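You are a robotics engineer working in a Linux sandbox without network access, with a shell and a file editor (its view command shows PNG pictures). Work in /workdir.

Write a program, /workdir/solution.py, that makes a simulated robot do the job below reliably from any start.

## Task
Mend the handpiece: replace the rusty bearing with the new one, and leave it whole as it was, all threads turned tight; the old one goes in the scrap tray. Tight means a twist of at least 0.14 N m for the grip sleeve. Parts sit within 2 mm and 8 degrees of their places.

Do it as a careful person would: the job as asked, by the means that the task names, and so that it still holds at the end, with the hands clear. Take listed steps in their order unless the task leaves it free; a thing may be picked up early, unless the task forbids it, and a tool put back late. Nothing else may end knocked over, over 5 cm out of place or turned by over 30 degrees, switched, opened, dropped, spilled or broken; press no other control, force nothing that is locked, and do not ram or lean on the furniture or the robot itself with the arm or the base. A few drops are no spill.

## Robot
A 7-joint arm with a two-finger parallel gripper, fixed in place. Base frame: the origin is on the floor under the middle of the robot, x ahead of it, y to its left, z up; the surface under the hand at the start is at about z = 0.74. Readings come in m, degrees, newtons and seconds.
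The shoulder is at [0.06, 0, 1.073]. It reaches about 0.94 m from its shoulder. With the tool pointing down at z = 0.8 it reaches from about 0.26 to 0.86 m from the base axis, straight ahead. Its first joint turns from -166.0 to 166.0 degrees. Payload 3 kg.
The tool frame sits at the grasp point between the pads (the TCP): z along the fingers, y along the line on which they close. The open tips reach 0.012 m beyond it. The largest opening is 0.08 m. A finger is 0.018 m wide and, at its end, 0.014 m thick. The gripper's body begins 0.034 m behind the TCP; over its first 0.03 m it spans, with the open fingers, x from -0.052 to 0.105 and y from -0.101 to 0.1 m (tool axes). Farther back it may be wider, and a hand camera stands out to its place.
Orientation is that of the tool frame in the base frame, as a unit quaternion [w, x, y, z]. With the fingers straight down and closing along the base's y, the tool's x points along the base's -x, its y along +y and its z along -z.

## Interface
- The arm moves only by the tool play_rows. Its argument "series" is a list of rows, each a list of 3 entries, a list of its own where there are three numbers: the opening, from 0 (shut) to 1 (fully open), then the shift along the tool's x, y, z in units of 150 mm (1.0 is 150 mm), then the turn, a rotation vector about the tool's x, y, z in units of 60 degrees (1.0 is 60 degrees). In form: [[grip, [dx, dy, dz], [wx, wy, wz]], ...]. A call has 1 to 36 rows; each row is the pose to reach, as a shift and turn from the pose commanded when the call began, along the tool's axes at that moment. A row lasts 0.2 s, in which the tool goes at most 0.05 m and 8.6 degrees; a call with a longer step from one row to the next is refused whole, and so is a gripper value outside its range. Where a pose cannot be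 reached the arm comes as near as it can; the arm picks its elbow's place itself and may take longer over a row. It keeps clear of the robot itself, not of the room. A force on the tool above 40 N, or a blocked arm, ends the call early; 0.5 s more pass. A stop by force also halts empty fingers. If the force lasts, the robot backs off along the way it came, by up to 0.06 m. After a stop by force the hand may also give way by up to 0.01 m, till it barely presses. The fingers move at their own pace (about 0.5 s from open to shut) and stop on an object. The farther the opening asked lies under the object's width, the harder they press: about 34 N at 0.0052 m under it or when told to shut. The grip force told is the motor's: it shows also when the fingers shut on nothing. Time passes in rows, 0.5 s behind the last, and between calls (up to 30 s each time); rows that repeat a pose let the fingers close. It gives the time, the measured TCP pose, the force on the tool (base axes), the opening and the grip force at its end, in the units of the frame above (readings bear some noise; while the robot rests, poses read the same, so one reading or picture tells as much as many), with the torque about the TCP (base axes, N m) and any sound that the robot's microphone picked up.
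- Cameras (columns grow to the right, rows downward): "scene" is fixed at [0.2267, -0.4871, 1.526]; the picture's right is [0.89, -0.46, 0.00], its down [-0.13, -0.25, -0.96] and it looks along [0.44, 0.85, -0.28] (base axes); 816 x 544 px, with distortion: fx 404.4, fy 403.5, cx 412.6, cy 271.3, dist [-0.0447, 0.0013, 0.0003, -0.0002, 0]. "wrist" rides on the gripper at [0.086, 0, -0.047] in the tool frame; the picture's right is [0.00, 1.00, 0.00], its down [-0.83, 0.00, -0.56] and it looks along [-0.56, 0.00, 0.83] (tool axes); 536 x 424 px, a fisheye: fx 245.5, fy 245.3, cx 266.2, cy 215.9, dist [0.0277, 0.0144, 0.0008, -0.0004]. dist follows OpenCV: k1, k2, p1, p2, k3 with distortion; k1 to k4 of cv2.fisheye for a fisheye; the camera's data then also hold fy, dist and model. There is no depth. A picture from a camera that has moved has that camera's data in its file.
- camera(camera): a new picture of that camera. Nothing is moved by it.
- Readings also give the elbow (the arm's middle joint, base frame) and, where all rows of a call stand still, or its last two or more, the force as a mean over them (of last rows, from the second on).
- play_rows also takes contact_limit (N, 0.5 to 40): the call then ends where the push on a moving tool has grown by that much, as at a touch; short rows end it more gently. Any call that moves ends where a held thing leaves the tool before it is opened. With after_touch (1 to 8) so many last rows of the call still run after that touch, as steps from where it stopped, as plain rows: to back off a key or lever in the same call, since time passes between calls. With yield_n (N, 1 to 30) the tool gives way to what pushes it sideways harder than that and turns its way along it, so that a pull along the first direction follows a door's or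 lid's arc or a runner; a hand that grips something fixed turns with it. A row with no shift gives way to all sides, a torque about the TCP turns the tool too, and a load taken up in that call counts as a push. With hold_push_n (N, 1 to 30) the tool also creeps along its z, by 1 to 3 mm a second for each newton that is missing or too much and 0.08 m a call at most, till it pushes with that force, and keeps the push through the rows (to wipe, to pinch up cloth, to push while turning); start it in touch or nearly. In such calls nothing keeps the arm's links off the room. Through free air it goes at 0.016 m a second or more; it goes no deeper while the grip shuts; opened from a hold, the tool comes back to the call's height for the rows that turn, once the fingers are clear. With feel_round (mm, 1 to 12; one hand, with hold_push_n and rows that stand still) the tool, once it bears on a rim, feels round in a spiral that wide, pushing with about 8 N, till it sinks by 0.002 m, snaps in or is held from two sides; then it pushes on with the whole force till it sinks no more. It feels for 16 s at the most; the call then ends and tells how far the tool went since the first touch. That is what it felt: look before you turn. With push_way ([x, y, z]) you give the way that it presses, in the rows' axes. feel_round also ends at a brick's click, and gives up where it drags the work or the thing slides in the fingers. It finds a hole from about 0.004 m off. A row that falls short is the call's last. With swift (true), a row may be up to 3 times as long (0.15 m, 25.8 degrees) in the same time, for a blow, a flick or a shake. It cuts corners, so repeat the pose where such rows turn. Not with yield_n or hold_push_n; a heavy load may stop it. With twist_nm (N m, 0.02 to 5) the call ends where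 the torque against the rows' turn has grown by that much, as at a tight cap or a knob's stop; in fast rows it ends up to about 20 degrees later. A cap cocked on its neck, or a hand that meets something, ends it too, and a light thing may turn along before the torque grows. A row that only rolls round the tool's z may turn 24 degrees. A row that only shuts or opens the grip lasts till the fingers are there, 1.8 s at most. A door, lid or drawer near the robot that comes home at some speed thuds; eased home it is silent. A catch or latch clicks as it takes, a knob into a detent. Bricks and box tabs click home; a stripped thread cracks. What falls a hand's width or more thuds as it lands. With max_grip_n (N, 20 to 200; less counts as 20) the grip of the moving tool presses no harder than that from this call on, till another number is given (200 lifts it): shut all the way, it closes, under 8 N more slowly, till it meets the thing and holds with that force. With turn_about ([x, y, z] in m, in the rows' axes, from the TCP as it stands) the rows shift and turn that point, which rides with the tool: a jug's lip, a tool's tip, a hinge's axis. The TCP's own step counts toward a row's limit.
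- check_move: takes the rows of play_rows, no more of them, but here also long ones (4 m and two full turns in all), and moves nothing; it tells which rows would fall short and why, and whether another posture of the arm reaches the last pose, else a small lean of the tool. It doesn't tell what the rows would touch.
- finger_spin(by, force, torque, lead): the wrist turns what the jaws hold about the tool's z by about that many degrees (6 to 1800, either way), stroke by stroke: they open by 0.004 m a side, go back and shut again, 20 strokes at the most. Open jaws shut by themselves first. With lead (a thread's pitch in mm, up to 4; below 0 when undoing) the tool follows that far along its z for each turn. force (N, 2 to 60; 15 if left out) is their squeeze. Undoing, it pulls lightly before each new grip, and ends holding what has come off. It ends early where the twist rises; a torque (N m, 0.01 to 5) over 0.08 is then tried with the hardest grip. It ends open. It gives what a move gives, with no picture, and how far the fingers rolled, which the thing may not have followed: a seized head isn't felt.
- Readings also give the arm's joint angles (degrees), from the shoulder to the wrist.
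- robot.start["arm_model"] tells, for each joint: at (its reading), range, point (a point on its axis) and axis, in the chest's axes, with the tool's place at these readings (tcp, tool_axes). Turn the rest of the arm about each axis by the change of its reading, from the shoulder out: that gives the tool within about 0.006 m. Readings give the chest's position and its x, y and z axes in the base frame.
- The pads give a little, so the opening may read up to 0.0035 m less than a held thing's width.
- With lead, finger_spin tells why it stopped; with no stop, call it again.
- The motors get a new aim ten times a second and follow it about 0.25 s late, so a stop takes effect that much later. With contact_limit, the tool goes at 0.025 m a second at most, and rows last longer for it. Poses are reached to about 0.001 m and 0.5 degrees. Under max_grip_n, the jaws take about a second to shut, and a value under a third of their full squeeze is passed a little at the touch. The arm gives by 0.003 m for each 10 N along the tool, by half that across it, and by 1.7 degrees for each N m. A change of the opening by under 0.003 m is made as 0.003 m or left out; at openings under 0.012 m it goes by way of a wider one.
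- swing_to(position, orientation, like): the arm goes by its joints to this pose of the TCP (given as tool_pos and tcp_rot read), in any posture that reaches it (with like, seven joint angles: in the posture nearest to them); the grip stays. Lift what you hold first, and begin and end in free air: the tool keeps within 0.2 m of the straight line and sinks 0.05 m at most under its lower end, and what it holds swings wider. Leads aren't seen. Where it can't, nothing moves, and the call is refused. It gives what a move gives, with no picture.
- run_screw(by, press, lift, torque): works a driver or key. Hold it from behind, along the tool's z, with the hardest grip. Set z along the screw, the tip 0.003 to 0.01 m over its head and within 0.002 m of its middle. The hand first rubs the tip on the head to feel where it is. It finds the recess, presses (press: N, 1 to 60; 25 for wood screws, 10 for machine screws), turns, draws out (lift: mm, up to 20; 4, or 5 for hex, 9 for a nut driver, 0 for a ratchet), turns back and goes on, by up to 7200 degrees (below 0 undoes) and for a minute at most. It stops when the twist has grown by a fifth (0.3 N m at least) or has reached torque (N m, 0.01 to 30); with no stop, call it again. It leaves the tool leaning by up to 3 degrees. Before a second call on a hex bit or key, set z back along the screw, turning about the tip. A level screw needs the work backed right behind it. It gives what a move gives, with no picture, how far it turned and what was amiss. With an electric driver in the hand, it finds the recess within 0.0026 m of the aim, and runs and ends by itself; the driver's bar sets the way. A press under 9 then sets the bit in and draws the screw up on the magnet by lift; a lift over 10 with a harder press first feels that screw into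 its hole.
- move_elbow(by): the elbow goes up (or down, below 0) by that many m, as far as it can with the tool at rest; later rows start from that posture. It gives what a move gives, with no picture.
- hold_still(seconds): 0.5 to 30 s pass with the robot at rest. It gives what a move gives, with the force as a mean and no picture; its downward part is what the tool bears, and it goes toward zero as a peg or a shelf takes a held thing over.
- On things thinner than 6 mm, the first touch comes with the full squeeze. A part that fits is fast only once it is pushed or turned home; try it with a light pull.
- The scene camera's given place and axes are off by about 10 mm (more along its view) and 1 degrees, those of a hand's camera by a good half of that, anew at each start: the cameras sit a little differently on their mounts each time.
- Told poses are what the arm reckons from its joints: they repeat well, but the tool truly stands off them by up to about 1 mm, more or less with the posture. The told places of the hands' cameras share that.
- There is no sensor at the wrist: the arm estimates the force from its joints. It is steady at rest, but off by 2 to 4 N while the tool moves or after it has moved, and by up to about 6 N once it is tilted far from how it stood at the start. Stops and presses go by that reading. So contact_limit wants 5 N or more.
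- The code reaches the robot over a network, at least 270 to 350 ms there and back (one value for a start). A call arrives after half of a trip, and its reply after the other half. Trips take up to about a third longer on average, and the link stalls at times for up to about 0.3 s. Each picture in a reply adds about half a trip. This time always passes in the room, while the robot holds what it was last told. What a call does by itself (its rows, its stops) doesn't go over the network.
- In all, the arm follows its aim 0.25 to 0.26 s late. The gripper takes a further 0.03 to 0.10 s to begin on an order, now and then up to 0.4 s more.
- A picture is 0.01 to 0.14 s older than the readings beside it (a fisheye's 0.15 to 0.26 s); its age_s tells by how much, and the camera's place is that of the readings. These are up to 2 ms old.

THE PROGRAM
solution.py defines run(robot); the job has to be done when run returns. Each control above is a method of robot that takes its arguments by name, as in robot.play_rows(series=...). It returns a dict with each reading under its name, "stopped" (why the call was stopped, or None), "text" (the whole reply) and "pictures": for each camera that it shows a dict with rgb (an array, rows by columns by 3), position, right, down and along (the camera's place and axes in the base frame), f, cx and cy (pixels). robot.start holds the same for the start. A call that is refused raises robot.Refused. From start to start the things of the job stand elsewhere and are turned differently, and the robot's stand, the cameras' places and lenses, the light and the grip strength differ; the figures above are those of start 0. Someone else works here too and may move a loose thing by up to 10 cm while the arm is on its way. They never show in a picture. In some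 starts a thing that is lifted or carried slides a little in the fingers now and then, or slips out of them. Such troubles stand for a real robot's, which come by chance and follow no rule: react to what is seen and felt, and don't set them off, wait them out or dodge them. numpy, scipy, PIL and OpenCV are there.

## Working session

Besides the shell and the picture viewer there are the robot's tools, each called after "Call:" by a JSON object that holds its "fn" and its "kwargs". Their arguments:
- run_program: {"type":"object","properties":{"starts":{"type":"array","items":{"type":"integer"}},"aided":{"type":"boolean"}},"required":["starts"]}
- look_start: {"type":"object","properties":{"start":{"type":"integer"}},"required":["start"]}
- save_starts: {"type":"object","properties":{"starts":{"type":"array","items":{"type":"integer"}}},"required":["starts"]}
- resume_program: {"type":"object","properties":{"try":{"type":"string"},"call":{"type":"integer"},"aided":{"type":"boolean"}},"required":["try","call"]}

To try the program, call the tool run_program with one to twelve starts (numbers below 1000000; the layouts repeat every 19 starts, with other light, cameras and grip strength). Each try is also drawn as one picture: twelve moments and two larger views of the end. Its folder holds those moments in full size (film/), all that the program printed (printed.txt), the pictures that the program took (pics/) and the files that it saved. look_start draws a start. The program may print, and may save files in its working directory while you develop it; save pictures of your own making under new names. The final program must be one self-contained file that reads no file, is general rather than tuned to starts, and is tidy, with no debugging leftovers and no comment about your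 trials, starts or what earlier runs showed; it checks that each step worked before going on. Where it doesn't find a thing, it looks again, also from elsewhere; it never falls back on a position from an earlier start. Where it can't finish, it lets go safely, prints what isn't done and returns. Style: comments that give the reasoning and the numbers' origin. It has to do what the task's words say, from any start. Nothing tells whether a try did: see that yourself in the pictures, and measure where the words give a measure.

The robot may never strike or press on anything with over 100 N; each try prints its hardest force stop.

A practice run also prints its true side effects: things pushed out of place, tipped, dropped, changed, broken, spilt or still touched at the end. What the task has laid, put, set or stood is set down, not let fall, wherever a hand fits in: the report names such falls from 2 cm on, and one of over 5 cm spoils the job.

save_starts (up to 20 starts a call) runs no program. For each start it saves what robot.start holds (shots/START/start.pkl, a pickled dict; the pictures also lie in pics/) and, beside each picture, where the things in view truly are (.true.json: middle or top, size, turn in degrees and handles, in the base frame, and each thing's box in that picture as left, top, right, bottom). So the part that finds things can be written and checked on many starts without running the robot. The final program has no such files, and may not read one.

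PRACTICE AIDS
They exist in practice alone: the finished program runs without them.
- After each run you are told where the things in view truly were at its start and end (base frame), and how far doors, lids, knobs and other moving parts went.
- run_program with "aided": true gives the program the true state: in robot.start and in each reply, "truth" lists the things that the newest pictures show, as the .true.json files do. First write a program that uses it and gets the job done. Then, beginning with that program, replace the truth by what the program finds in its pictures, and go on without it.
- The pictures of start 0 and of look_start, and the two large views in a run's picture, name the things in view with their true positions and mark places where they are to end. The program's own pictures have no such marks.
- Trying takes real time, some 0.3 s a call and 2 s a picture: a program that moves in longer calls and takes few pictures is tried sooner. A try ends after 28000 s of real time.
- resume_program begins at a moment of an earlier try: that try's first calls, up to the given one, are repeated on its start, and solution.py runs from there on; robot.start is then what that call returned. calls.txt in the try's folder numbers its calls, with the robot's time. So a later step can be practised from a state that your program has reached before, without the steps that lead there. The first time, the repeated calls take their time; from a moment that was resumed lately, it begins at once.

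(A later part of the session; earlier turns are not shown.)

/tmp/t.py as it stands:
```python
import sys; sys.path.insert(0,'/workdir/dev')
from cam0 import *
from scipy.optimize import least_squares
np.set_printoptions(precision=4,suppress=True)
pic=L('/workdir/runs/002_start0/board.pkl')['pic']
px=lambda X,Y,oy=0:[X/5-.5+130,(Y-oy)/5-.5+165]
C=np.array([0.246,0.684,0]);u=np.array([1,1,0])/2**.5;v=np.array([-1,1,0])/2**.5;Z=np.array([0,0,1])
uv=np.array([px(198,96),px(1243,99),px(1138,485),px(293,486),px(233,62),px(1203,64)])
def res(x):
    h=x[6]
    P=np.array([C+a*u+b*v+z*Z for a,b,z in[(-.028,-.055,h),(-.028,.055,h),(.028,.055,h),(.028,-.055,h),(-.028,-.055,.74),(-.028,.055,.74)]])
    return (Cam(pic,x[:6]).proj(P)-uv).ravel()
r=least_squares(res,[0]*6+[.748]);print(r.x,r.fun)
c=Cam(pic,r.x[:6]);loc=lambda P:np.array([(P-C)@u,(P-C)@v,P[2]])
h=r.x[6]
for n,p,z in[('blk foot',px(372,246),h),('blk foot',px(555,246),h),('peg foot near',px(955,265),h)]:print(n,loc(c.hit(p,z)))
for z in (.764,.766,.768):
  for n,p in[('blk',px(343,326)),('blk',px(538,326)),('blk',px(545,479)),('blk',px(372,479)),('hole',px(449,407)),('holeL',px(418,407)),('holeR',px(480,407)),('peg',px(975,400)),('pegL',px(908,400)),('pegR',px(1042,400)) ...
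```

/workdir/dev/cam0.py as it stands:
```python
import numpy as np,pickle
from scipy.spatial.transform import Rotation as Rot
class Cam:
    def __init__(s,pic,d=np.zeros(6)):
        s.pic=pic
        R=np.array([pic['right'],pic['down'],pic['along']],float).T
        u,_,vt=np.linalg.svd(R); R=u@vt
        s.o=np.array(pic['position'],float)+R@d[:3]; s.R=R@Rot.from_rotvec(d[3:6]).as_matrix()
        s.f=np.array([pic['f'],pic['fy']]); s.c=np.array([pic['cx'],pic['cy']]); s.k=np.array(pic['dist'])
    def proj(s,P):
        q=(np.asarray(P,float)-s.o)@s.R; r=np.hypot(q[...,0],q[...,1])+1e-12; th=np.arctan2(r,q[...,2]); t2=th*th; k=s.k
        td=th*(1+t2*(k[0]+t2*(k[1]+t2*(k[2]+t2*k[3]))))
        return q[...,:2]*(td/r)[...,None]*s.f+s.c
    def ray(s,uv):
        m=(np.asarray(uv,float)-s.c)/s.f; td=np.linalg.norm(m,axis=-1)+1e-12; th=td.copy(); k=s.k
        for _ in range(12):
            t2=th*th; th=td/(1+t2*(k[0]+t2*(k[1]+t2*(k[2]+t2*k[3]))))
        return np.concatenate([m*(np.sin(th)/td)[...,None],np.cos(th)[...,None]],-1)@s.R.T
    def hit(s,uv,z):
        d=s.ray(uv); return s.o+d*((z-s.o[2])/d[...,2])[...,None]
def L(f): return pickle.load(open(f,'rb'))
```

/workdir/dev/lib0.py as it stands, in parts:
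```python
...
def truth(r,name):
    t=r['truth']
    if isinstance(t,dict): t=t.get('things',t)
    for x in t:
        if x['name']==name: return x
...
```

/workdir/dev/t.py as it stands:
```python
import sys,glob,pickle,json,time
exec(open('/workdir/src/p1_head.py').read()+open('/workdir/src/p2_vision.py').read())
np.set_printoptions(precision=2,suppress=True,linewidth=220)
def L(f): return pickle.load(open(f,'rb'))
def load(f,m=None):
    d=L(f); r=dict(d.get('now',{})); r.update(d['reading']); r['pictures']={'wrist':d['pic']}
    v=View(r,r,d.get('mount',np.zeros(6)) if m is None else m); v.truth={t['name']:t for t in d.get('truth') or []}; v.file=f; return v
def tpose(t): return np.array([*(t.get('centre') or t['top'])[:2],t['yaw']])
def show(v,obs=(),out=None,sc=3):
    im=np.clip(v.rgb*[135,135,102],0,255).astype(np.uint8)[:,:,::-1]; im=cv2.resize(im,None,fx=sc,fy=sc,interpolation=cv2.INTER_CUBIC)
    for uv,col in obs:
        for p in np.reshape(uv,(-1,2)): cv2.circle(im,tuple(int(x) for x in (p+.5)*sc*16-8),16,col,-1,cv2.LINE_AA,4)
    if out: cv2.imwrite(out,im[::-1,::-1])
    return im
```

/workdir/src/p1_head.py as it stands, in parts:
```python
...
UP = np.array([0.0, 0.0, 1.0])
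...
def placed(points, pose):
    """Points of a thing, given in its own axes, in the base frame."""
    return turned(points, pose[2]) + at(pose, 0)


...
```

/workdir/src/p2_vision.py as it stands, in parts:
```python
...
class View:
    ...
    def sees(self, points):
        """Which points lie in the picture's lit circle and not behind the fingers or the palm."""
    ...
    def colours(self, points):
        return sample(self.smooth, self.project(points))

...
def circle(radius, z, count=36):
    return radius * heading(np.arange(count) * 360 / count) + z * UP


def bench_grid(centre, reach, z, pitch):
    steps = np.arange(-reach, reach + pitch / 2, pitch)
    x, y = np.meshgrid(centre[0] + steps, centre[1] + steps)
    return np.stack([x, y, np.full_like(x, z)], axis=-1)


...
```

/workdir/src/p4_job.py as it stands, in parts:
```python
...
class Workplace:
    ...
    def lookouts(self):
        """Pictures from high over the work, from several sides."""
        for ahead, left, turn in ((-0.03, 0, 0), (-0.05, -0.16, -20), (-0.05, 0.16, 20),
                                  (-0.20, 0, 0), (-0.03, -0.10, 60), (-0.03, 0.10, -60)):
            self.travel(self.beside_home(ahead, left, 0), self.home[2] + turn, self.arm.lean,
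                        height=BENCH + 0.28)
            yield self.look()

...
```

View /tmp/m.png

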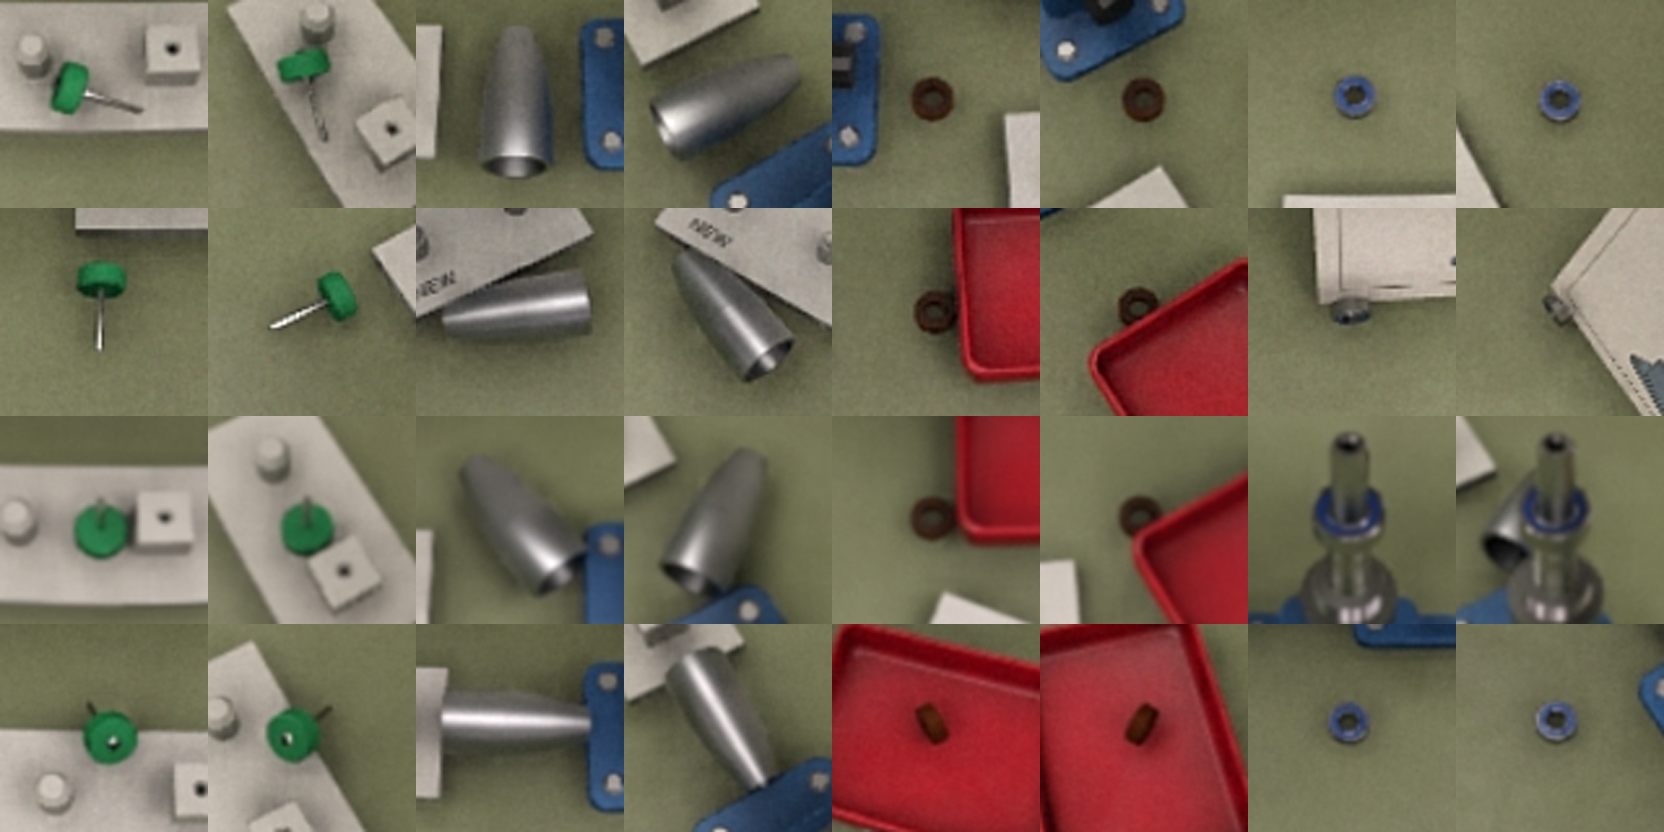

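```bash
cd /workdir && cat > /tmp/a.py <<'E'
exec(open('/workdir/dev/t.py').read())
# sleeve profile from a side view against the bench
v=load(glob.glob('runs/019_start23/013_*.pkl')[0]); foot=v.tcp-0.0315*UP
for h in np.arange(0.002,0.057,0.005):
    rs=np.arange(0.004,0.017,0.0001); out=[]
    for sg in (-1,1):
        c=v.colours((foot+h*UP+sg*rs[:,None]*v.tool[:,1])); d=abs(c[8:]-c[:-8]).sum(1); out.append(rs[4+d.argmax()]*1e3)
    print('%.0f:%.1f'%(h*1e3,np.mean(out)),end=' ')
print()
names=['rubber polisher','grip sleeve','rusty bearing','new bearing']
for n,rad in zip(names[1:],(0.008,0.0062,0.0062)):
  for r in (0,6,7,9,13):
    vs=[load(f) for f in sorted(glob.glob(f'runs/020_start{r}/*lookouts.pkl'))]
    t=[v.truth[n] for v in vs if n in v.truth]
    if not t: continue
    c=np.array(t[0]['centre']); col=np.vstack([v.colours(c+circle(rad,0.002,12)) for v in vs if v.sees(c)])
    print(n,r,'g',np.percentile(col[:,1],[15,50,85]),'r/g',np.percentile(col[:,0]/col[:,1],[15,50,85]),'b/g',np.percentile(col[:,2]/col[:,1],[15,50,85]))
for r in (0,7,9,13):
    f=sorted(glob.glob(f'runs/020_start{r}/*lookouts.pkl')); d=L(f[0]); 
    for nm,pts in (('holder',placed(bench_grid((0,0),0.015,0.75,0.003),d['poses']['holder'])),('stand',placed(circle(0.034,0.747),d['home'])),('bench',placed(circle(0.01,0.74)+[-0.1,0.1,0],d['home']))):
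        col=np.vstack([load(x).colours(pts).reshape(-1,3) for x in f]); print(nm,r,'g',np.percentile(col[:,1],[15,50,85]),'r/g',np.percentile(col[:,0]/col[:,1],[15,50,85]),'b/g',np.percentile(col[:,2]/col[:,1],[15,50,85]))
E
python3 /tmp/a.py; grep -n "check_move" -r dev/*.py | head -3
```

```text
2:12.8 7:10.8 12:13.3 17:13.5 22:12.7 27:13.1 32:12.9 37:8.0 42:11.0 47:9.7 52:8.3 
grip sleeve 0 g [0.59 0.71 0.83] r/g [1.01 1.02 1.03] b/g [1.24 1.28 1.33]
grip sleeve 7 g [0.65 0.8  1.36] r/g [1.01 1.02 1.04] b/g [1.26 1.3  1.32]
grip sleeve 9 g [0.59 0.67 0.75] r/g [1.   1.03 1.04] b/g [1.12 1.22 1.27]
grip sleeve 13 g [0.62 0.84 1.49] r/g [1.01 1.03 1.04] b/g [1.22 1.3  1.33]
rusty bearing 0 g [0.25 0.27 0.35] r/g [1.31 1.43 1.55] b/g [0.82 0.87 0.91]
rusty bearing 7 g [0.19 0.24 0.29] r/g [1.32 1.51 1.78] b/g [0.84 0.91 0.98]
rusty bearing 9 g [0.2  0.28 0.45] r/g [1.17 1.39 1.58] b/g [0.85 0.9  0.97]
rusty bearing 13 g [0.1  0.17 0.22] r/g [3.41 4.37 5.83] b/g [0.67 0.98 1.37]
new bearing 0 g [0.46 0.55 0.65] r/g [0.87 0.92 0.95] b/g [1.38 1.5  1.67]
new bearing 7 g [0.37 0.58 0.95] r/g [0.98 1.03 1.07] b/g [1.18 1.22 1.27]
new bearing 9 g [0.43 0.5  0.58] r/g [0.91 0.95 0.98] b/g [1.27 1.47 1.65]
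new bearing 13 g [0.56 0.72 0.92] r/g [0.88 0.94 0.99] b/g [1.45 1.57 1.67]
holder 0 g [1.33 1.42 1.47] r/g [1.04 1.04 1.04] b/g [1.23 1.25 1.26]
stand 0 g [0.35 0.53 0.66] r/g [0.59 0.67 0.91] b/g [1.24 1.82 1.96]
bench 0 g [0.93 1.04 1.08] r/g [0.99 1.   1.01] b/g [0.99 1.01 1.03]
holder 7 g [1.32 1.41 1.46] r/g [1.03 1.04 1.04] b/g [1.24 1.26 1.27]
stand 7 g [0.35 0.53 0.65] r/g [0.59 0.66 0.9 ] b/g [1.27 1.85 1.96]
bench 7 g [0.9  1.02 1.05] r/g [0.99 1.   1.01] b/g [1.   1.02 1.04]
holder 9 g [1.29 1.43 1.49] r/g [1.04 1.04 1.05] b/g [1.24 1.25 1.26]
stand 9 g [0.34 0.52 0.65] r/g [0.59 0.67 0.91] b/g [1.27 1.84 1.97]
bench 9 g [0.9  1.02 1.06] r/g [1.   1.   1.01] b/g [0.99 1.02 1.03]
holder 13 g [1.32 1.42 1.48] r/g [1.05 1.05 1.05] b/g [1.25 1.26 1.27]
stand 13 g [0.32 0.53 0.64] r/g [0.57 0.65 0.9 ] b/g [1.3  1.88 2.02]
bench 13 g [0.89 1.03 1.07] r/g [1.   1.   1.01] b/g [1.   1.02 1.04]
dev/debug.py:22:            elif name!='check_move':
```

```bash
cd /workdir && ls && ls dev runs | head -100 && cat dev/build.sh && cat src/p1_head.py
```

```text
dev
pics
runs
shots
solution.py
src
start0
dev:
base.py
build.sh
cal1.py
cam0.py
core1.py
crop.py
debug.py
e1.py
e2.py
e3.py
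e4.py
e5.py
e6.py
e7.py
e8.py
e9.py
ed.py
lg.sh
lib0.py
mont.py
t.py
v.py
vis1.py
x1.py
x3.py
zoom.py

runs:
002_start0
003_start0
004_start0
005_start0
006_start0
007_start0
008_start0
009_start0
010_start0
011_start1
011_start4
012_start10
012_start13
012_start15
012_start17
012_start2
012_start4
012_start7
012_start9
013_start7
014_start7
015_start7
016_start13
016_start18
016_start2
016_start3
016_start4
016_start5
017_start3
018_start13
019_start19
019_start20
019_start21
019_start22
019_start23
019_start26
019_start32
019_start37
020_start0
020_start1
020_start13
020_start6
020_start7
020_start9
#!/bin/bash
# usage: build.sh [extra files appended]
cd /workdir; cat src/p[0-9]_*.py "$@" > solution.py; python3 -m pyflakes solution.py 2>/dev/null; python3 -c "import ast;ast.parse(open('solution.py').read())"; wc -l solution.py
"""Mend the handpiece: change its rusty bearing for the new one.

The polisher is pulled and the grip sleeve unscrewed, and both are parked on the parts board. The
rusty bearing goes to the scrap tray and the new one onto the spindle; then sleeve and polisher go
back. Everything is found with the wrist camera, whose mount is first calibrated on the handpiece.

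Lengths are in m and angles in degrees. A pose on the bench is (x, y, yaw). A stance of the hand is
(yaw, lean): the camera looks along the yaw, and the lean swings the fingertips that way.
"""
from collections import namedtuple

import cv2
import numpy as np
from scipy.optimize import least_squares
from scipy.spatial.transform import Rotation

UP = np.array([0.0, 0.0, 1.0])

# The robot and the bench, as the task describes them.
BENCH = 0.74
SHOULDER = np.array([0.06, 0.0, 1.073])
FULL_OPENING = 0.08
FINGERTIP = 0.012

# The parts, measured in calibrated pictures and by touch. Heights are those of the whole handpiece.
COLLAR_TOP = BENCH + 0.085      # the sleeve's lower rim screws down onto it
BEARING_SEAT = BENCH + 0.118
SPINDLE_TOP = BENCH + 0.146
POLISHER_TOP = BENCH + 0.1688
PLATE_TOP = BENCH + 0.010       # of the parts board and of the bearing holder
BLOCK_TOP = BENCH + 0.026       # the board's block, with a hole for the polisher's shank
PEG_TOP = BENCH + 0.028         # the board's peg for the sleeve; the holder's pins are as high
PIN_SEAT = BENCH + 0.022        # the new bearing rests here on its pin
TRAY_FLOOR = BENCH + 0.004
TRAY_RIM = BENCH + 0.022
HOLE_AT, PEG_AT, PIN_AT = 0.028, -0.026, -0.024     # along the plates, from their middles
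HEAD_RADIUS, HEAD_HEIGHT, POLISHER_LENGTH = 0.0096, 0.0073, 0.0348
SLEEVE_RADIUS, SLEEVE_LENGTH = 0.0135, 0.057
BEARING_RADIUS, BEARING_HEIGHT = 0.0085, 0.0065
THREAD_PITCH, THREAD_TURNS = 0.001, 3
CARD_WIDTH, CARD_LENGTH, CARD_LEAN = 0.42, 0.297, 26    # an A3 card that leans back


class Setback(Exception):
    """A step did not come off; it may be tried again after a fresh look."""


class Dropped(Setback):
    """The part has left the fingers."""


def heading(yaw):
    angle = np.radians(yaw)
    return np.stack([np.cos(angle), np.sin(angle), 0 * angle], axis=-1)


def bearing_of(way):
    return np.degrees(np.arctan2(way[1], way[0]))


def radial(point):
    """The yaw that points from the shoulder to a point."""
    return bearing_of(point[:2] - SHOULDER[:2])


def nearest_turn(yaw, wanted, period=360):
    return wanted + (yaw - wanted + period / 2) % period - period / 2


def at(point, z):
    return np.array([point[0], point[1], z], float)


def distance(a, b):
    """Distance on the bench, whatever the heights."""
    return np.hypot(a[0] - b[0], a[1] - b[1])


def turned(vectors, yaw):
    return np.asarray(vectors, float) @ np.array([heading(yaw), heading(yaw + 90), UP])


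def placed(points, pose):
    """Points of a thing, given in its own axes, in the base frame."""
    return turned(points, pose[2]) + at(pose, 0)


def tool_axes(yaw, lean):
    upright = np.column_stack([-heading(yaw), heading(yaw + 90), -UP])
    return upright @ Rotation.from_euler("y", -lean, degrees=True).as_matrix()


def quaternion_axes(q):
    return Rotation.from_quat([*q[1:], q[0]]).as_matrix()


def hand_boxes(opening):
    """The hand as boxes (low corner, high corner) in tool axes; the four of the fingers first."""
    h = opening / 2
    return np.array([
        [[-0.009, h, -0.010], [0.009, h + 0.014, FINGERTIP]],
        [[-0.009, -h - 0.014, -0.010], [0.009, -h, FINGERTIP]],
        [[-0.011, h, -0.034], [0.011, h + 0.027, -0.010]],
        [[-0.011, -h - 0.027, -0.034], [0.011, -h, -0.010]],
        [[-0.052, -0.101, -0.130], [0.052, 0.101, -0.034]],     # body
        [[0.052, -0.025, -0.110], [0.105, 0.025, -0.034]],      # camera
        [[-0.060, -0.060, -0.300], [0.060, 0.060, -0.130]]])    # wrist
```

```bash
cd /workdir && cat src/p2_vision.py
```

```text
# ------------------------------------------------------------------------------------------ seeing

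# Light and colour cast vary, so all colours are taken relative to the bench's green, (1, 1, 1).
# Then a white plate is about (1.4, 1.3, 1.7), the stand (0.4, 0.6, 1.1), the tray (1.3, 0.2, 0.4),
# the polisher (0.15, 0.7, 0.5) and rust (0.6, 0.3, 0.2). Ratios hold in the hand's shadow, too.
COLOURS = {
    "bench": lambda r, g, b: (abs(r - g) < 0.12 * g) & (abs(b - g) < 0.12 * g),
    "white": lambda r, g, b: (b > 1.12 * g) & (abs(r - g) < 0.2 * g) & (g > 0.7),
    "blue": lambda r, g, b: (b > 1.8 * r) & (b > 1.4 * g) & (b > 0.25),
    "red": lambda r, g, b: (r > 2.6 * g) & (b > 1.1 * g) & (r > 0.3),
    "green": lambda r, g, b: (g > 1.9 * r) & (g > 1.05 * b) & (g > 0.12),
    "rust": lambda r, g, b: (r > 1.35 * g) & (b < 1.0 * g) & (r > 0.15),
}
# Mixes of the channels in which a thing of that colour is brighter than what lies around it.
SHADES = {"white": (0.25, 0.25, 0.5), "dark": (-0.25, -0.25, -0.5), "green": (-1, 1, 0),
          "blue": (-1, 0, 1), "red": (1, -1, 0)}


def sample(image, pixels):
    flat = np.asarray(pixels, np.float32).reshape(-1, pixels.shape[-2], 2)
    values = cv2.remap(image, flat, None, cv2.INTER_LINEAR, borderMode=cv2.BORDER_REPLICATE)
    return values.reshape(pixels.shape[:-1] + image.shape[2:])


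class View:
    """A picture of the wrist camera. The mount is the camera's shift and turn (in radians) from
    the place that the robot tells, in the camera's axes."""

    def __init__(self, reply, reading, mount):
        picture = reply["pictures"]["wrist"]
        told_axes = np.transpose([picture["right"], picture["down"], picture["along"]])
        self.told = np.array(picture["position"]), Rotation.from_matrix(told_axes).as_matrix()
        self.focal = np.array([picture["f"], picture["fy"]])
        self.centre = np.array([picture["cx"], picture["cy"]])
        self.lens = [*picture["dist"][::-1], 1]
        self.tcp = np.array(reading["tool_pos"])
        self.tool = quaternion_axes(reading["tcp_rot"])
        self.yaw, self.opening = bearing_of(self.tool[:, 1]) - 90, reading["width"]
        self.remount(mount)
        rgb = np.asarray(picture["rgb"], np.float32)
        r, g, b = cv2.blur(rgb, (5, 5))[::4, ::4].reshape(-1, 3).T + 1
        bench = (abs(np.log(r / g) - 0.02) < 0.13) & (abs(np.log(b / g) + 0.31) < 0.15) & (g > 30)
        if bench.sum() > 200:
            green = np.median([r[bench], g[bench], b[bench]], axis=1)
        else:
            green = np.median(g) * np.array([1, 1, 0.75])
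        self.rgb = rgb / green.astype(np.float32)
        self.smooth = cv2.GaussianBlur(self.rgb, (0, 0), 0.8)

    def remount(self, mount):
        position, axes = self.told
        self.eye = position + axes @ mount[:3]
        self.axes = axes @ Rotation.from_rotvec(mount[3:6]).as_matrix()

    def project(self, points):
        q = (points - self.eye) @ self.axes
        radius = np.hypot(q[..., 0], q[..., 1]) + 1e-12
        angle = np.arctan2(radius, q[..., 2])
        bent = angle * np.polyval(self.lens, angle ** 2)
        return q[..., :2] * (bent / radius)[..., None] * self.focal + self.centre

    def sees(self, points):
        """Which points lie in the picture's lit circle and not behind the fingers or the palm."""
        pixels = self.project(points)
        size = np.array(self.rgb.shape[1::-1])
        seen = np.all((pixels > 4) & (pixels < size - 5), axis=-1)
        seen &= np.linalg.norm(pixels - self.centre, axis=-1) < 1.1 * self.focal[0]
        eye, way = (self.eye - self.tcp) @ self.tool, (points - self.eye) @ self.tool + 1e-9
        seen &= way[..., 2] > -0.2 * way[..., 0]
        for box in hand_boxes(self.opening)[:4]:
            ends = (box - eye) / way[..., None, :]
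            enters, leaves = ends.min(-2).max(-1), ends.max(-2).min(-1)
            seen &= (enters > leaves) | (enters > 1)
        return seen

    def shade(self, name, smooth=False):
        rgb = self.smooth if smooth else self.rgb
        mix = rgb @ np.array(SHADES[name], np.float32)
        # The tray's walls and floor are lit very differently; only their redness is the same.
        return mix / (rgb[..., 0] + 0.3) if name == "red" else mix

    def colours(self, points):
        return sample(self.smooth, self.project(points))

    def shows(self, colour, points):
        """Which of the points have that colour."""
        return COLOURS[colour](*np.moveaxis(self.colours(points), -1, 0))

    def dark_spot(self, point, radius, rim):
        """By what share a level disc is darker than a circle around it."""
        light = self.shade("white")
        inner = sample(light, self.project(point + circle(radius / 2, 0))).mean()
        return 1 - inner / np.percentile(sample(light, self.project(point + circle(rim, 0))), 25)


def circle(radius, z, count=36):
    return radius * heading(np.arange(count) * 360 / count) + z * UP


def bench_grid(centre, reach, z, pitch):
    steps = np.arange(-reach, reach + pitch / 2, pitch)
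    x, y = np.meshgrid(centre[0] + steps, centre[1] + steps)
    return np.stack([x, y, np.full_like(x, z)], axis=-1)


# The outline of a thing's top, in its own axes. If its side has the top's colour, the edge that
# faces the camera is seen at the foot instead. Round things have no half size and no yaw. The
# tolerance, in pixels, is wider for rounded or slanted walls.
Outline = namedtuple("Outline", "shade points normals foot half tolerance")
# Pixels of a view at which points of an outline were found; usable are all that could be seen.
Edges = namedtuple("Edges", "view points pixels normals usable found")


def box_outline(shade, half, z, corner, foot=None, tolerance=1):
    points, normals = [], []
    for axis, sign in ((0, 1), (0, -1), (1, 1), (1, -1)):
        normal, along, length = sign * np.eye(3)[axis], np.eye(3)[1 - axis], half[1 - axis]
        for t in np.linspace(corner - length, length - corner, int(length / 0.002)):
            points.append(half[axis] * normal + t * along + z * UP)
            normals.append(normal)
    return Outline(shade, np.array(points), np.array(normals), foot, half, tolerance)


def round_outline(shade, radius, z, foot=None):
    return Outline(shade, circle(radius, z), circle(1, 0), foot, None, 1)


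def head_outline(top):
    return round_outline("green", HEAD_RADIUS, top, foot=top - HEAD_HEIGHT)


STAND = box_outline("blue", (0.036, 0.048), BENCH + 0.007, corner=0.010, tolerance=1.5)
LOOSE = {"board": box_outline("white", (0.055, 0.028), PLATE_TOP, corner=0.004),
         "holder": box_outline("white", (0.048, 0.028), PLATE_TOP, corner=0.004),
         "tray": box_outline("red", (0.0545, 0.039), TRAY_RIM, corner=0.010, foot=TRAY_FLOOR,
                             tolerance=2.5)}


def silhouette(view, outline, pose):
    """The outline as this view has it: its points, their pixels and the normals in the picture."""
    points, normals = outline.points.copy(), turned(outline.normals, pose[2])
    if outline.foot is not None:
        points[np.sum(normals * (view.eye - placed(points, pose)), axis=1) > 0, 2] = outline.foot
    world = placed(points, pose)
    pixels = view.project(world)
    along = view.project(world + 1e-4 * np.cross(UP, normals)) - pixels
    across = along[:, ::-1] * [-1, 1] / np.linalg.norm(along, axis=1, keepdims=True)
    outward = np.sum(across * (view.project(world + 1e-4 * normals) - pixels), axis=1)
    return points, pixels, across * np.sign(outward)[:, None]


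def find_edges(view, outline, pose, slack=0):
    """Find an outline's edges to a fraction of a pixel. It may lie up to slack pixels off."""
    points, pixels, normals = silhouette(view, outline, pose)
    usable = view.sees(placed(points, pose))
    if slack:
        smooth = view.shade(outline.shade, smooth=True)
        shifts = np.mgrid[-slack:slack + 1, -slack:slack + 1].reshape(2, -1).T[:, None]
        fall = (sample(smooth, pixels + shifts - 1.5 * normals)
                - sample(smooth, pixels + shifts + 1.5 * normals))
        # Clipped, so that many fair edges count for more than a few glaring ones.
        pixels = pixels + shifts[np.argmax((np.clip(fall, -0.1, 0.2) + 0.05 * fall) @ usable)]
    # The steepest fall of the shade within 2.5 px, by a Gaussian's derivative of 1 px.
    image, offsets = view.shade(outline.shade), np.arange(-22, 23) / 4
    line = pixels[:, None] + offsets[:, None] * normals[:, None]
    along = (normals[:, ::-1] * [-1, 1])[:, None]
    profile = sum(sample(image, line + side * along) for side in (-1, 0, 1)) / 3
    x = np.arange(-12, 13) / 4
    kernel = x * np.exp(-x * x / 2)
    fall = -cv2.filter2D(profile, -1, kernel[None] / kernel[13:].sum())[:, 12:-12]
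    peak = np.clip(fall.argmax(axis=1), 1, fall.shape[1] - 2)
    before, top, after = (fall[np.arange(len(peak)), peak + k] for k in (-1, 0, 1))
    found = usable & (top >= before) & (top >= after) & (top > 0.06)
    offset = offsets[12 + peak] + (before - after) / np.minimum(before - 2 * top + after, -1e-9) / 8
    return Edges(view, points, pixels + np.where(found, offset, 0)[:, None] * normals, normals,
                 usable, found)


def misfit(edges, pose):
    """How far, in pixels, the outline at a pose lies outside the edges that were found."""
    off = edges.view.project(placed(edges.points, pose)) - edges.pixels
    return np.sum(off * edges.normals, axis=1) * edges.found


def support(edges, outline, pose):
    """The share of the outline that is borne out. Ends and sides count apart, as the sides alone
    also fit a thing that was pushed along them."""
    good = edges.found & (abs(misfit(edges, pose)) < outline.tolerance)
    ends = abs(outline.normals[:, 0]) > 0.7
    return min(good[part].sum() / max(edges.usable[part].sum(), part.sum() / 2)
               for part in (ends, ~ends))


def locate(view, outline, pose, slack=3):
    """Fit an outline near a pose; gives the better pose and its support."""
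    pose, free = np.array(pose, float), 3 if outline.half else 2
    for play in (slack, 0, 0):
        edges = find_edges(view, outline, pose, play)
        if edges.found.sum() < 10:
            return pose, 0.0
        pose[:free] = least_squares(lambda x: misfit(edges, [*x, pose[2]]), pose[:free],
                                    loss="soft_l1" if play else "cauchy", f_scale=0.4 * outline.tolerance,
                                    x_scale=[0.001, 0.001, 1][:free]).x
    return pose, support(edges, outline, pose)


def search(view, outline, centre, reach):
    """Rough poses, best first, at which a rectangle of the outline's colour and size stands out."""
    pitch = 0.0025
    grid = bench_grid(centre, reach + 0.06, outline.points[0, 2], pitch)
    seen = view.sees(grid)
    inside = seen & view.shows(outline.shade, grid)
    # The card shows pictures of the stand, but only the real one has the bench around it.
    outside = seen & ~view.shows("bench", grid) if outline is STAND else inside

    def share(mask, kernel):
        total, count = (cv2.filter2D(np.float32(m), -1, np.float32(kernel / kernel.sum()),
                                     borderType=cv2.BORDER_CONSTANT) for m in (mask, seen))
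        return total / np.maximum(count, 0.6)

    yaws, scores = np.arange(0, 180, 5), []
    for yaw in yaws:
        local = turned(bench_grid((0, 0), 0.08, 0, pitch), -yaw)
        out = np.max(abs(local[..., :2]) - outline.half, axis=-1)
        scores.append(share(inside, out < 0) - share(outside, (out > 0.002) & (out < 0.012)))
    best, poses = np.max(scores, axis=0), []
    while best.max() > 0.3 and len(poses) < 5:
        row, column = np.unravel_index(best.argmax(), best.shape)
        point = grid[row, column]
        poses.append(at(point, yaws[np.argmax([score[row, column] for score in scores])]))
        best[np.linalg.norm(grid - point, axis=-1) < 0.045] = 0
    return poses


def identify(view, name, centre, reach):
    """The pose of a loose thing somewhere in reach of a point, or None."""
    # Board and holder differ only by 14 mm in length, so each must fit better than the other.
    rival = {"board": "holder", "holder": "board"}.get(name)
    for rough in search(view, LOOSE[name], centre, reach):
        pose, share = locate(view, LOOSE[name], rough, slack=5)
        if share > 0.6 and (not rival or share > locate(view, LOOSE[rival], pose, 0)[1] + 0.1):
            return pose
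    return None


def adjust(sightings, mount, poses, loss):
    """Fit the camera's mount and the things' poses together to edges from several views.
    A sighting is (name, outline, edges)."""
    names, views = list(poses), {edges.view for _, _, edges in sightings}
    start = np.concatenate([mount, *poses.values()])
    # The task gives the mount to about 6 mm and 0.6 degrees. A round thing keeps its yaw.
    has_yaw = {name for name, outline, _ in sightings if outline.half}
    doubt = np.concatenate([[0.006] * 3, [0.01] * 3,
                            *([0.05, 0.05, 20 if name in has_yaw else 1e-3] for name in names)])

    def residuals(x):
        for view in views:
            view.remount(x[:6])
        pose = dict(zip(names, x[6:].reshape(-1, 3)))
        prior = (x - np.r_[np.zeros(6), start[6:]]) / doubt
        return np.concatenate([misfit(edges, pose[name]) for name, _, edges in sightings] + [prior])

    x = least_squares(residuals, start, loss=loss, f_scale=0.4, x_scale=doubt).x
    residuals(x)
    return x[:6], dict(zip(names, x[6:].reshape(-1, 3)))


def find_card(view, stand):
    """The pose of the middle of the instruction card's lower edge (yaw: into the card), or None.
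    That edge is the long line behind the stand at which the bench turns into white."""
    pitch = 0.005
    local = np.stack(np.broadcast_arrays(np.arange(0.04, 0.5, pitch)[:, None],
                                         np.arange(-0.45, 0.45, pitch), BENCH), axis=-1)
    best, pose = 25, None
    for yaw in stand[2] + np.arange(-30, 31, 2):
        grid = placed(local, at(stand, yaw))
        white, bench = view.shows("white", grid) & view.sees(grid), view.shows("bench", grid)
        edge = ~white[:-20] & white[2:-18] & ~bench[12:-8] & ~bench[20:]
        counts = cv2.boxFilter(np.float32(edge), -1, (round(CARD_WIDTH / pitch), 1),
                               normalize=False, borderType=cv2.BORDER_CONSTANT)
        if counts.max() > best:
            best, row = counts.max(), counts.max(axis=1).argmax()
            pose = at(grid[row + 1, counts[row] == best].mean(axis=0), yaw)
    return pose


def head_sag(view, top):
    """How far the top of the polisher's head is below a point."""
    outline, drops = head_outline(top[2]), np.arange(-0.016, 0.016, 0.0002)
    front = abs(outline.normals @ view.tool[:, 1]) < 0.6      # the rest may be behind the pads
    image = view.shade("green", smooth=True)
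    points, _, normals = silhouette(view, outline, at(top, 0))
    pixels = view.project(points + at(top, 0) - drops[:, None, None] * UP)
    fall = sample(image, pixels - normals) - sample(image, pixels + normals)
    return drops[fall[:, front].mean(axis=1).argmax()]


def sleeve_sag(view, foot):
    """How far the sleeve's lower end is below a point, by the edges that its two rims make."""
    facing = heading(bearing_of(view.eye - foot) + np.arange(-40, 41, 10))
    rims = foot + np.vstack([0.0125 * facing, SLEEVE_LENGTH * UP - 0.0075 * facing])
    drops = np.arange(-0.005, 0.018, 0.0002)
    above, below = (view.colours(rims - (drops + half)[:, None, None] * UP) for half in (-0.0008, 0.0008))
    return drops[np.sqrt(abs(above - below).sum(axis=-1)).mean(axis=1).argmax()]


def shank_tip(view, head):
    """How far the tip of the held polisher lies off the plumb line under the middle of its head."""
    side = view.tool[:, 1]
    ahead, offsets = np.cross(side, UP), np.arange(-0.004, 0.0041, 0.0002)[:, None]

    def rod(tips, first, last):
        """How much the 3 mm shank differs from both its flanks over a stretch of its length."""
        points = head + np.linspace(first, last, 8)[:, None] * (tips - head)[:, None]
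        left, right, *inner = (sample(view.rgb, view.project(points + off * side))
                               for off in (-0.0024, 0.0024, -0.001, 0, 0.001))
        return np.mean([np.minimum(abs(c - left).sum(-1), abs(c - right).sum(-1)) for c in inner], (0, 2))

    plumb = head - (POLISHER_LENGTH - HEAD_HEIGHT / 2) * UP
    tip = plumb + offsets[rod(plumb + offsets * side, 0.55, 0.9).argmax()] * side
    # Seen aslant from above, a tip that swings ahead makes the shank look shorter. Its rounded
    # end alone does so by 0.9 mm.
    tips = tip + offsets * ahead
    tip = tips[(rod(tips, 0.93, 1.0) - rod(tips, 1.04, 1.11)).argmax()] - 0.0009 * ahead
    return tip - plumb


def collar_gap(view, axis):
    """The height of the dark gap between the collar and the sleeve's lower rim."""
    heights = COLLAR_TOP + np.arange(-0.006, 0.016, 0.00025)
    facing = heading(bearing_of(view.eye - axis) + np.arange(-30, 31, 5))
    points = at(axis, 0) + 0.013 * facing + heights[:, None, None] * UP
    light = sample(view.shade("white"), view.project(points)).mean(axis=1)
    return 0.00025 * np.sum(light < 0.55 * np.percentile(light, 70))
```

```bash
cd /workdir && cat src/p3_arm.py
```

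```text
# ------------------------------------------------------------------------------------------ moving

# A part: the width that the jaws read on it, the opening with which they pass it, and how far
# the TCP is above its lower end when it is held as usual.
Part = namedtuple("Part", "name width opening hang")
POLISHER = Part("polisher", 0.0185, 0.034, POLISHER_LENGTH - HEAD_HEIGHT / 2)
# Held any lower, the sleeve would bring the palm down on the spindle.
SLEEVE = Part("grip sleeve", 0.0255, 0.042, 0.0315)
# Held near the fingertips, so that it can be set down on the tray's floor.
OLD_BEARING = Part("rusty bearing", 0.016, 0.030, 0.011)
NEW_BEARING = Part("new bearing", 0.016, 0.032, 0.004)


class Arm:
    """Moves the hand by position and stance. Rows count from the pose last commanded, which the
    robot does not tell, so it is kept here."""

    def __init__(self, robot):
        self.robot = robot
        self.now = robot.start
        self.opening = min(self.now["width"], FULL_OPENING)
        self.load = None
        self.trust_reading()

    @property
    def position(self):
        return np.array(self.now["tool_pos"], float)

    def trust_reading(self):
        self.aim, self.axes = self.position, quaternion_axes(self.now["tcp_rot"])
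        # The yaw is counted on over whole turns, as the last joint is.
        self.yaw = nearest_turn(bearing_of(self.axes[:, 1]) - 90,
                                radial(self.aim) - self.now["joint angles"][6])
        self.lean = np.degrees(np.arctan2(self.axes[:, 2] @ heading(self.yaw), -self.axes[2, 2]))

    def heard(self, sound):
        return any(line.startswith("heard") and sound in line for line in self.now["text"].split("\n"))

    def check_load(self):
        if self.load and (self.now["width"] < self.load.width / 2
                          or "left the tool" in (self.now["stopped"] or "")):
            part, self.load = self.load, None
            self.trust_reading()
            raise Dropped(f"the {part.name} slipped out of the fingers")

    def go(self, position=None, yaw=None, lean=None, opening=None, step=0.04, touch=None, **options):
        """Go straight, by step a row. With touch (N), a contact ends the move and False comes back."""
        first = np.r_[self.aim, self.yaw, self.lean]
        last = np.r_[self.aim if position is None else position,
                     self.yaw if yaw is None else yaw, self.lean if lean is None else lean]
        self.opening = self.opening if opening is None else opening
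        count = int(max(np.linalg.norm((last - first)[:3]) / step,
                        np.linalg.norm((last - first)[3:]) / 8)) + 1
        way = [*np.linspace(first, last, count + 1)[1:], last]
        if touch:
            options["contact_limit"] = touch
        # A call takes 36 rows, and its turn has to stay under half a circle.
        size = 36 if abs(last[3] - first[3]) < 150 else 18
        while way:
            part, way = way[:size], way[size:]
            begin, end = np.r_[self.aim, self.yaw, self.lean], part[-1]
            self.now = self.robot.play_rows(series=[self.row(pose) for pose in part], **options)
            self.check_load()
            if self.now["stopped"]:
                # The command has stopped on the rows' line, level with the hand.
                line = (end - begin)[:3]
                share = np.clip((self.position - begin[:3]) @ line / (line @ line + 1e-12), 0, 1)
                end = begin + share * (end - begin)
            self.aim, self.yaw, self.lean, self.axes = end[:3], end[3], end[4], tool_axes(*end[3:])
            # The arm gives by 0.3 mm for each newton, and may be pressing with up to the limit.
            short = np.linalg.norm(self.position - self.aim) > 0.004 + 0.0005 * (touch or 0)
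            if short:
                self.trust_reading()
            if self.now["stopped"] and touch:
                return False
            if self.now["stopped"] or short:
                raise Setback(self.now["stopped"] or "the arm fell short of a pose")
        if not touch:
            # The hand lands about 0.3 mm off at random; a lasting offset is slowly taken over.
            self.aim = self.aim + 0.2 * (self.position - self.aim)
        return True

    def row(self, pose):
        turn = Rotation.from_matrix(self.axes.T @ tool_axes(*pose[3:])).as_rotvec(degrees=True)
        shift = (pose[:3] - self.aim) @ self.axes
        return [self.opening / FULL_OPENING, (shift / 0.15).tolist(), (turn / 60).tolist()]

    def to_height(self, z, **options):
        return self.go(at(self.aim, z), **options)

    def try_grip(self, part):
        """Shut the fingers; they open again unless they have closed on that part's width."""
        self.go(opening=0, max_grip_n=200)
        if abs(self.now["width"] - part.width) > 0.0035:
            self.release(part.opening)
        else:
            self.load = part
        return self.load is part

    def grip(self, part):
        if not self.try_grip(part):
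            raise Setback(f"the fingers did not close on the {part.name}")

    def release(self, opening):
        """Open the fingers, after easing any push under which the hand would spring forward."""
        if np.linalg.norm(self.position - self.aim) > 0.0015:
            self.go(self.position)
        self.load = None
        self.go(opening=opening)

    def spin(self, **options):
        """Turn what is between the jaws stroke by stroke; gives the reason why that ended."""
        self.now = self.robot.finger_spin(**options)
        self.trust_reading()
        self.opening = 0 if self.now["gripper_force"] > 5 else self.now["width"]
        return self.now["stopped"] or ""


def wrist_reach(position, axes):
    """How far from the shoulder the wrist has to be; the arm is at full stretch at 0.719. The last
    joints' axes cross 0.207 behind the TCP and 0.088 to the shoulder's side (the arm model)."""
    flange = position - 0.207 * axes[:, 2]
    inward = SHOULDER - flange
    inward -= (inward @ axes[:, 2]) * axes[:, 2]
    return np.linalg.norm(flange + 0.088 * inward / np.linalg.norm(inward) - SHOULDER)


def clearance(position, axes, opening, obstacles):
    """The least distance of the hand from the obstacles' points, and of its body from the bench."""
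    boxes = hand_boxes(opening)
    lowest = position[2] + np.minimum(boxes[4:, 0] * axes[2], boxes[4:, 1] * axes[2]).sum(axis=1).min()
    local = (obstacles - position) @ axes
    outside = np.maximum(boxes[:, None, 0] - local, local - boxes[:, None, 1])
    gaps = np.linalg.norm(np.maximum(outside, 0), axis=2) + np.minimum(outside.max(axis=2), 0)
    return gaps.min(initial=lowest - BENCH)


def post(centre, radius, bottom, top):
    """Points on an upright cylinder."""
    heights = np.linspace(bottom, top, int((top - bottom) / 0.008) + 2)
    return np.vstack([at(centre, 0) + circle(radius, z, 12) for z in heights])
```

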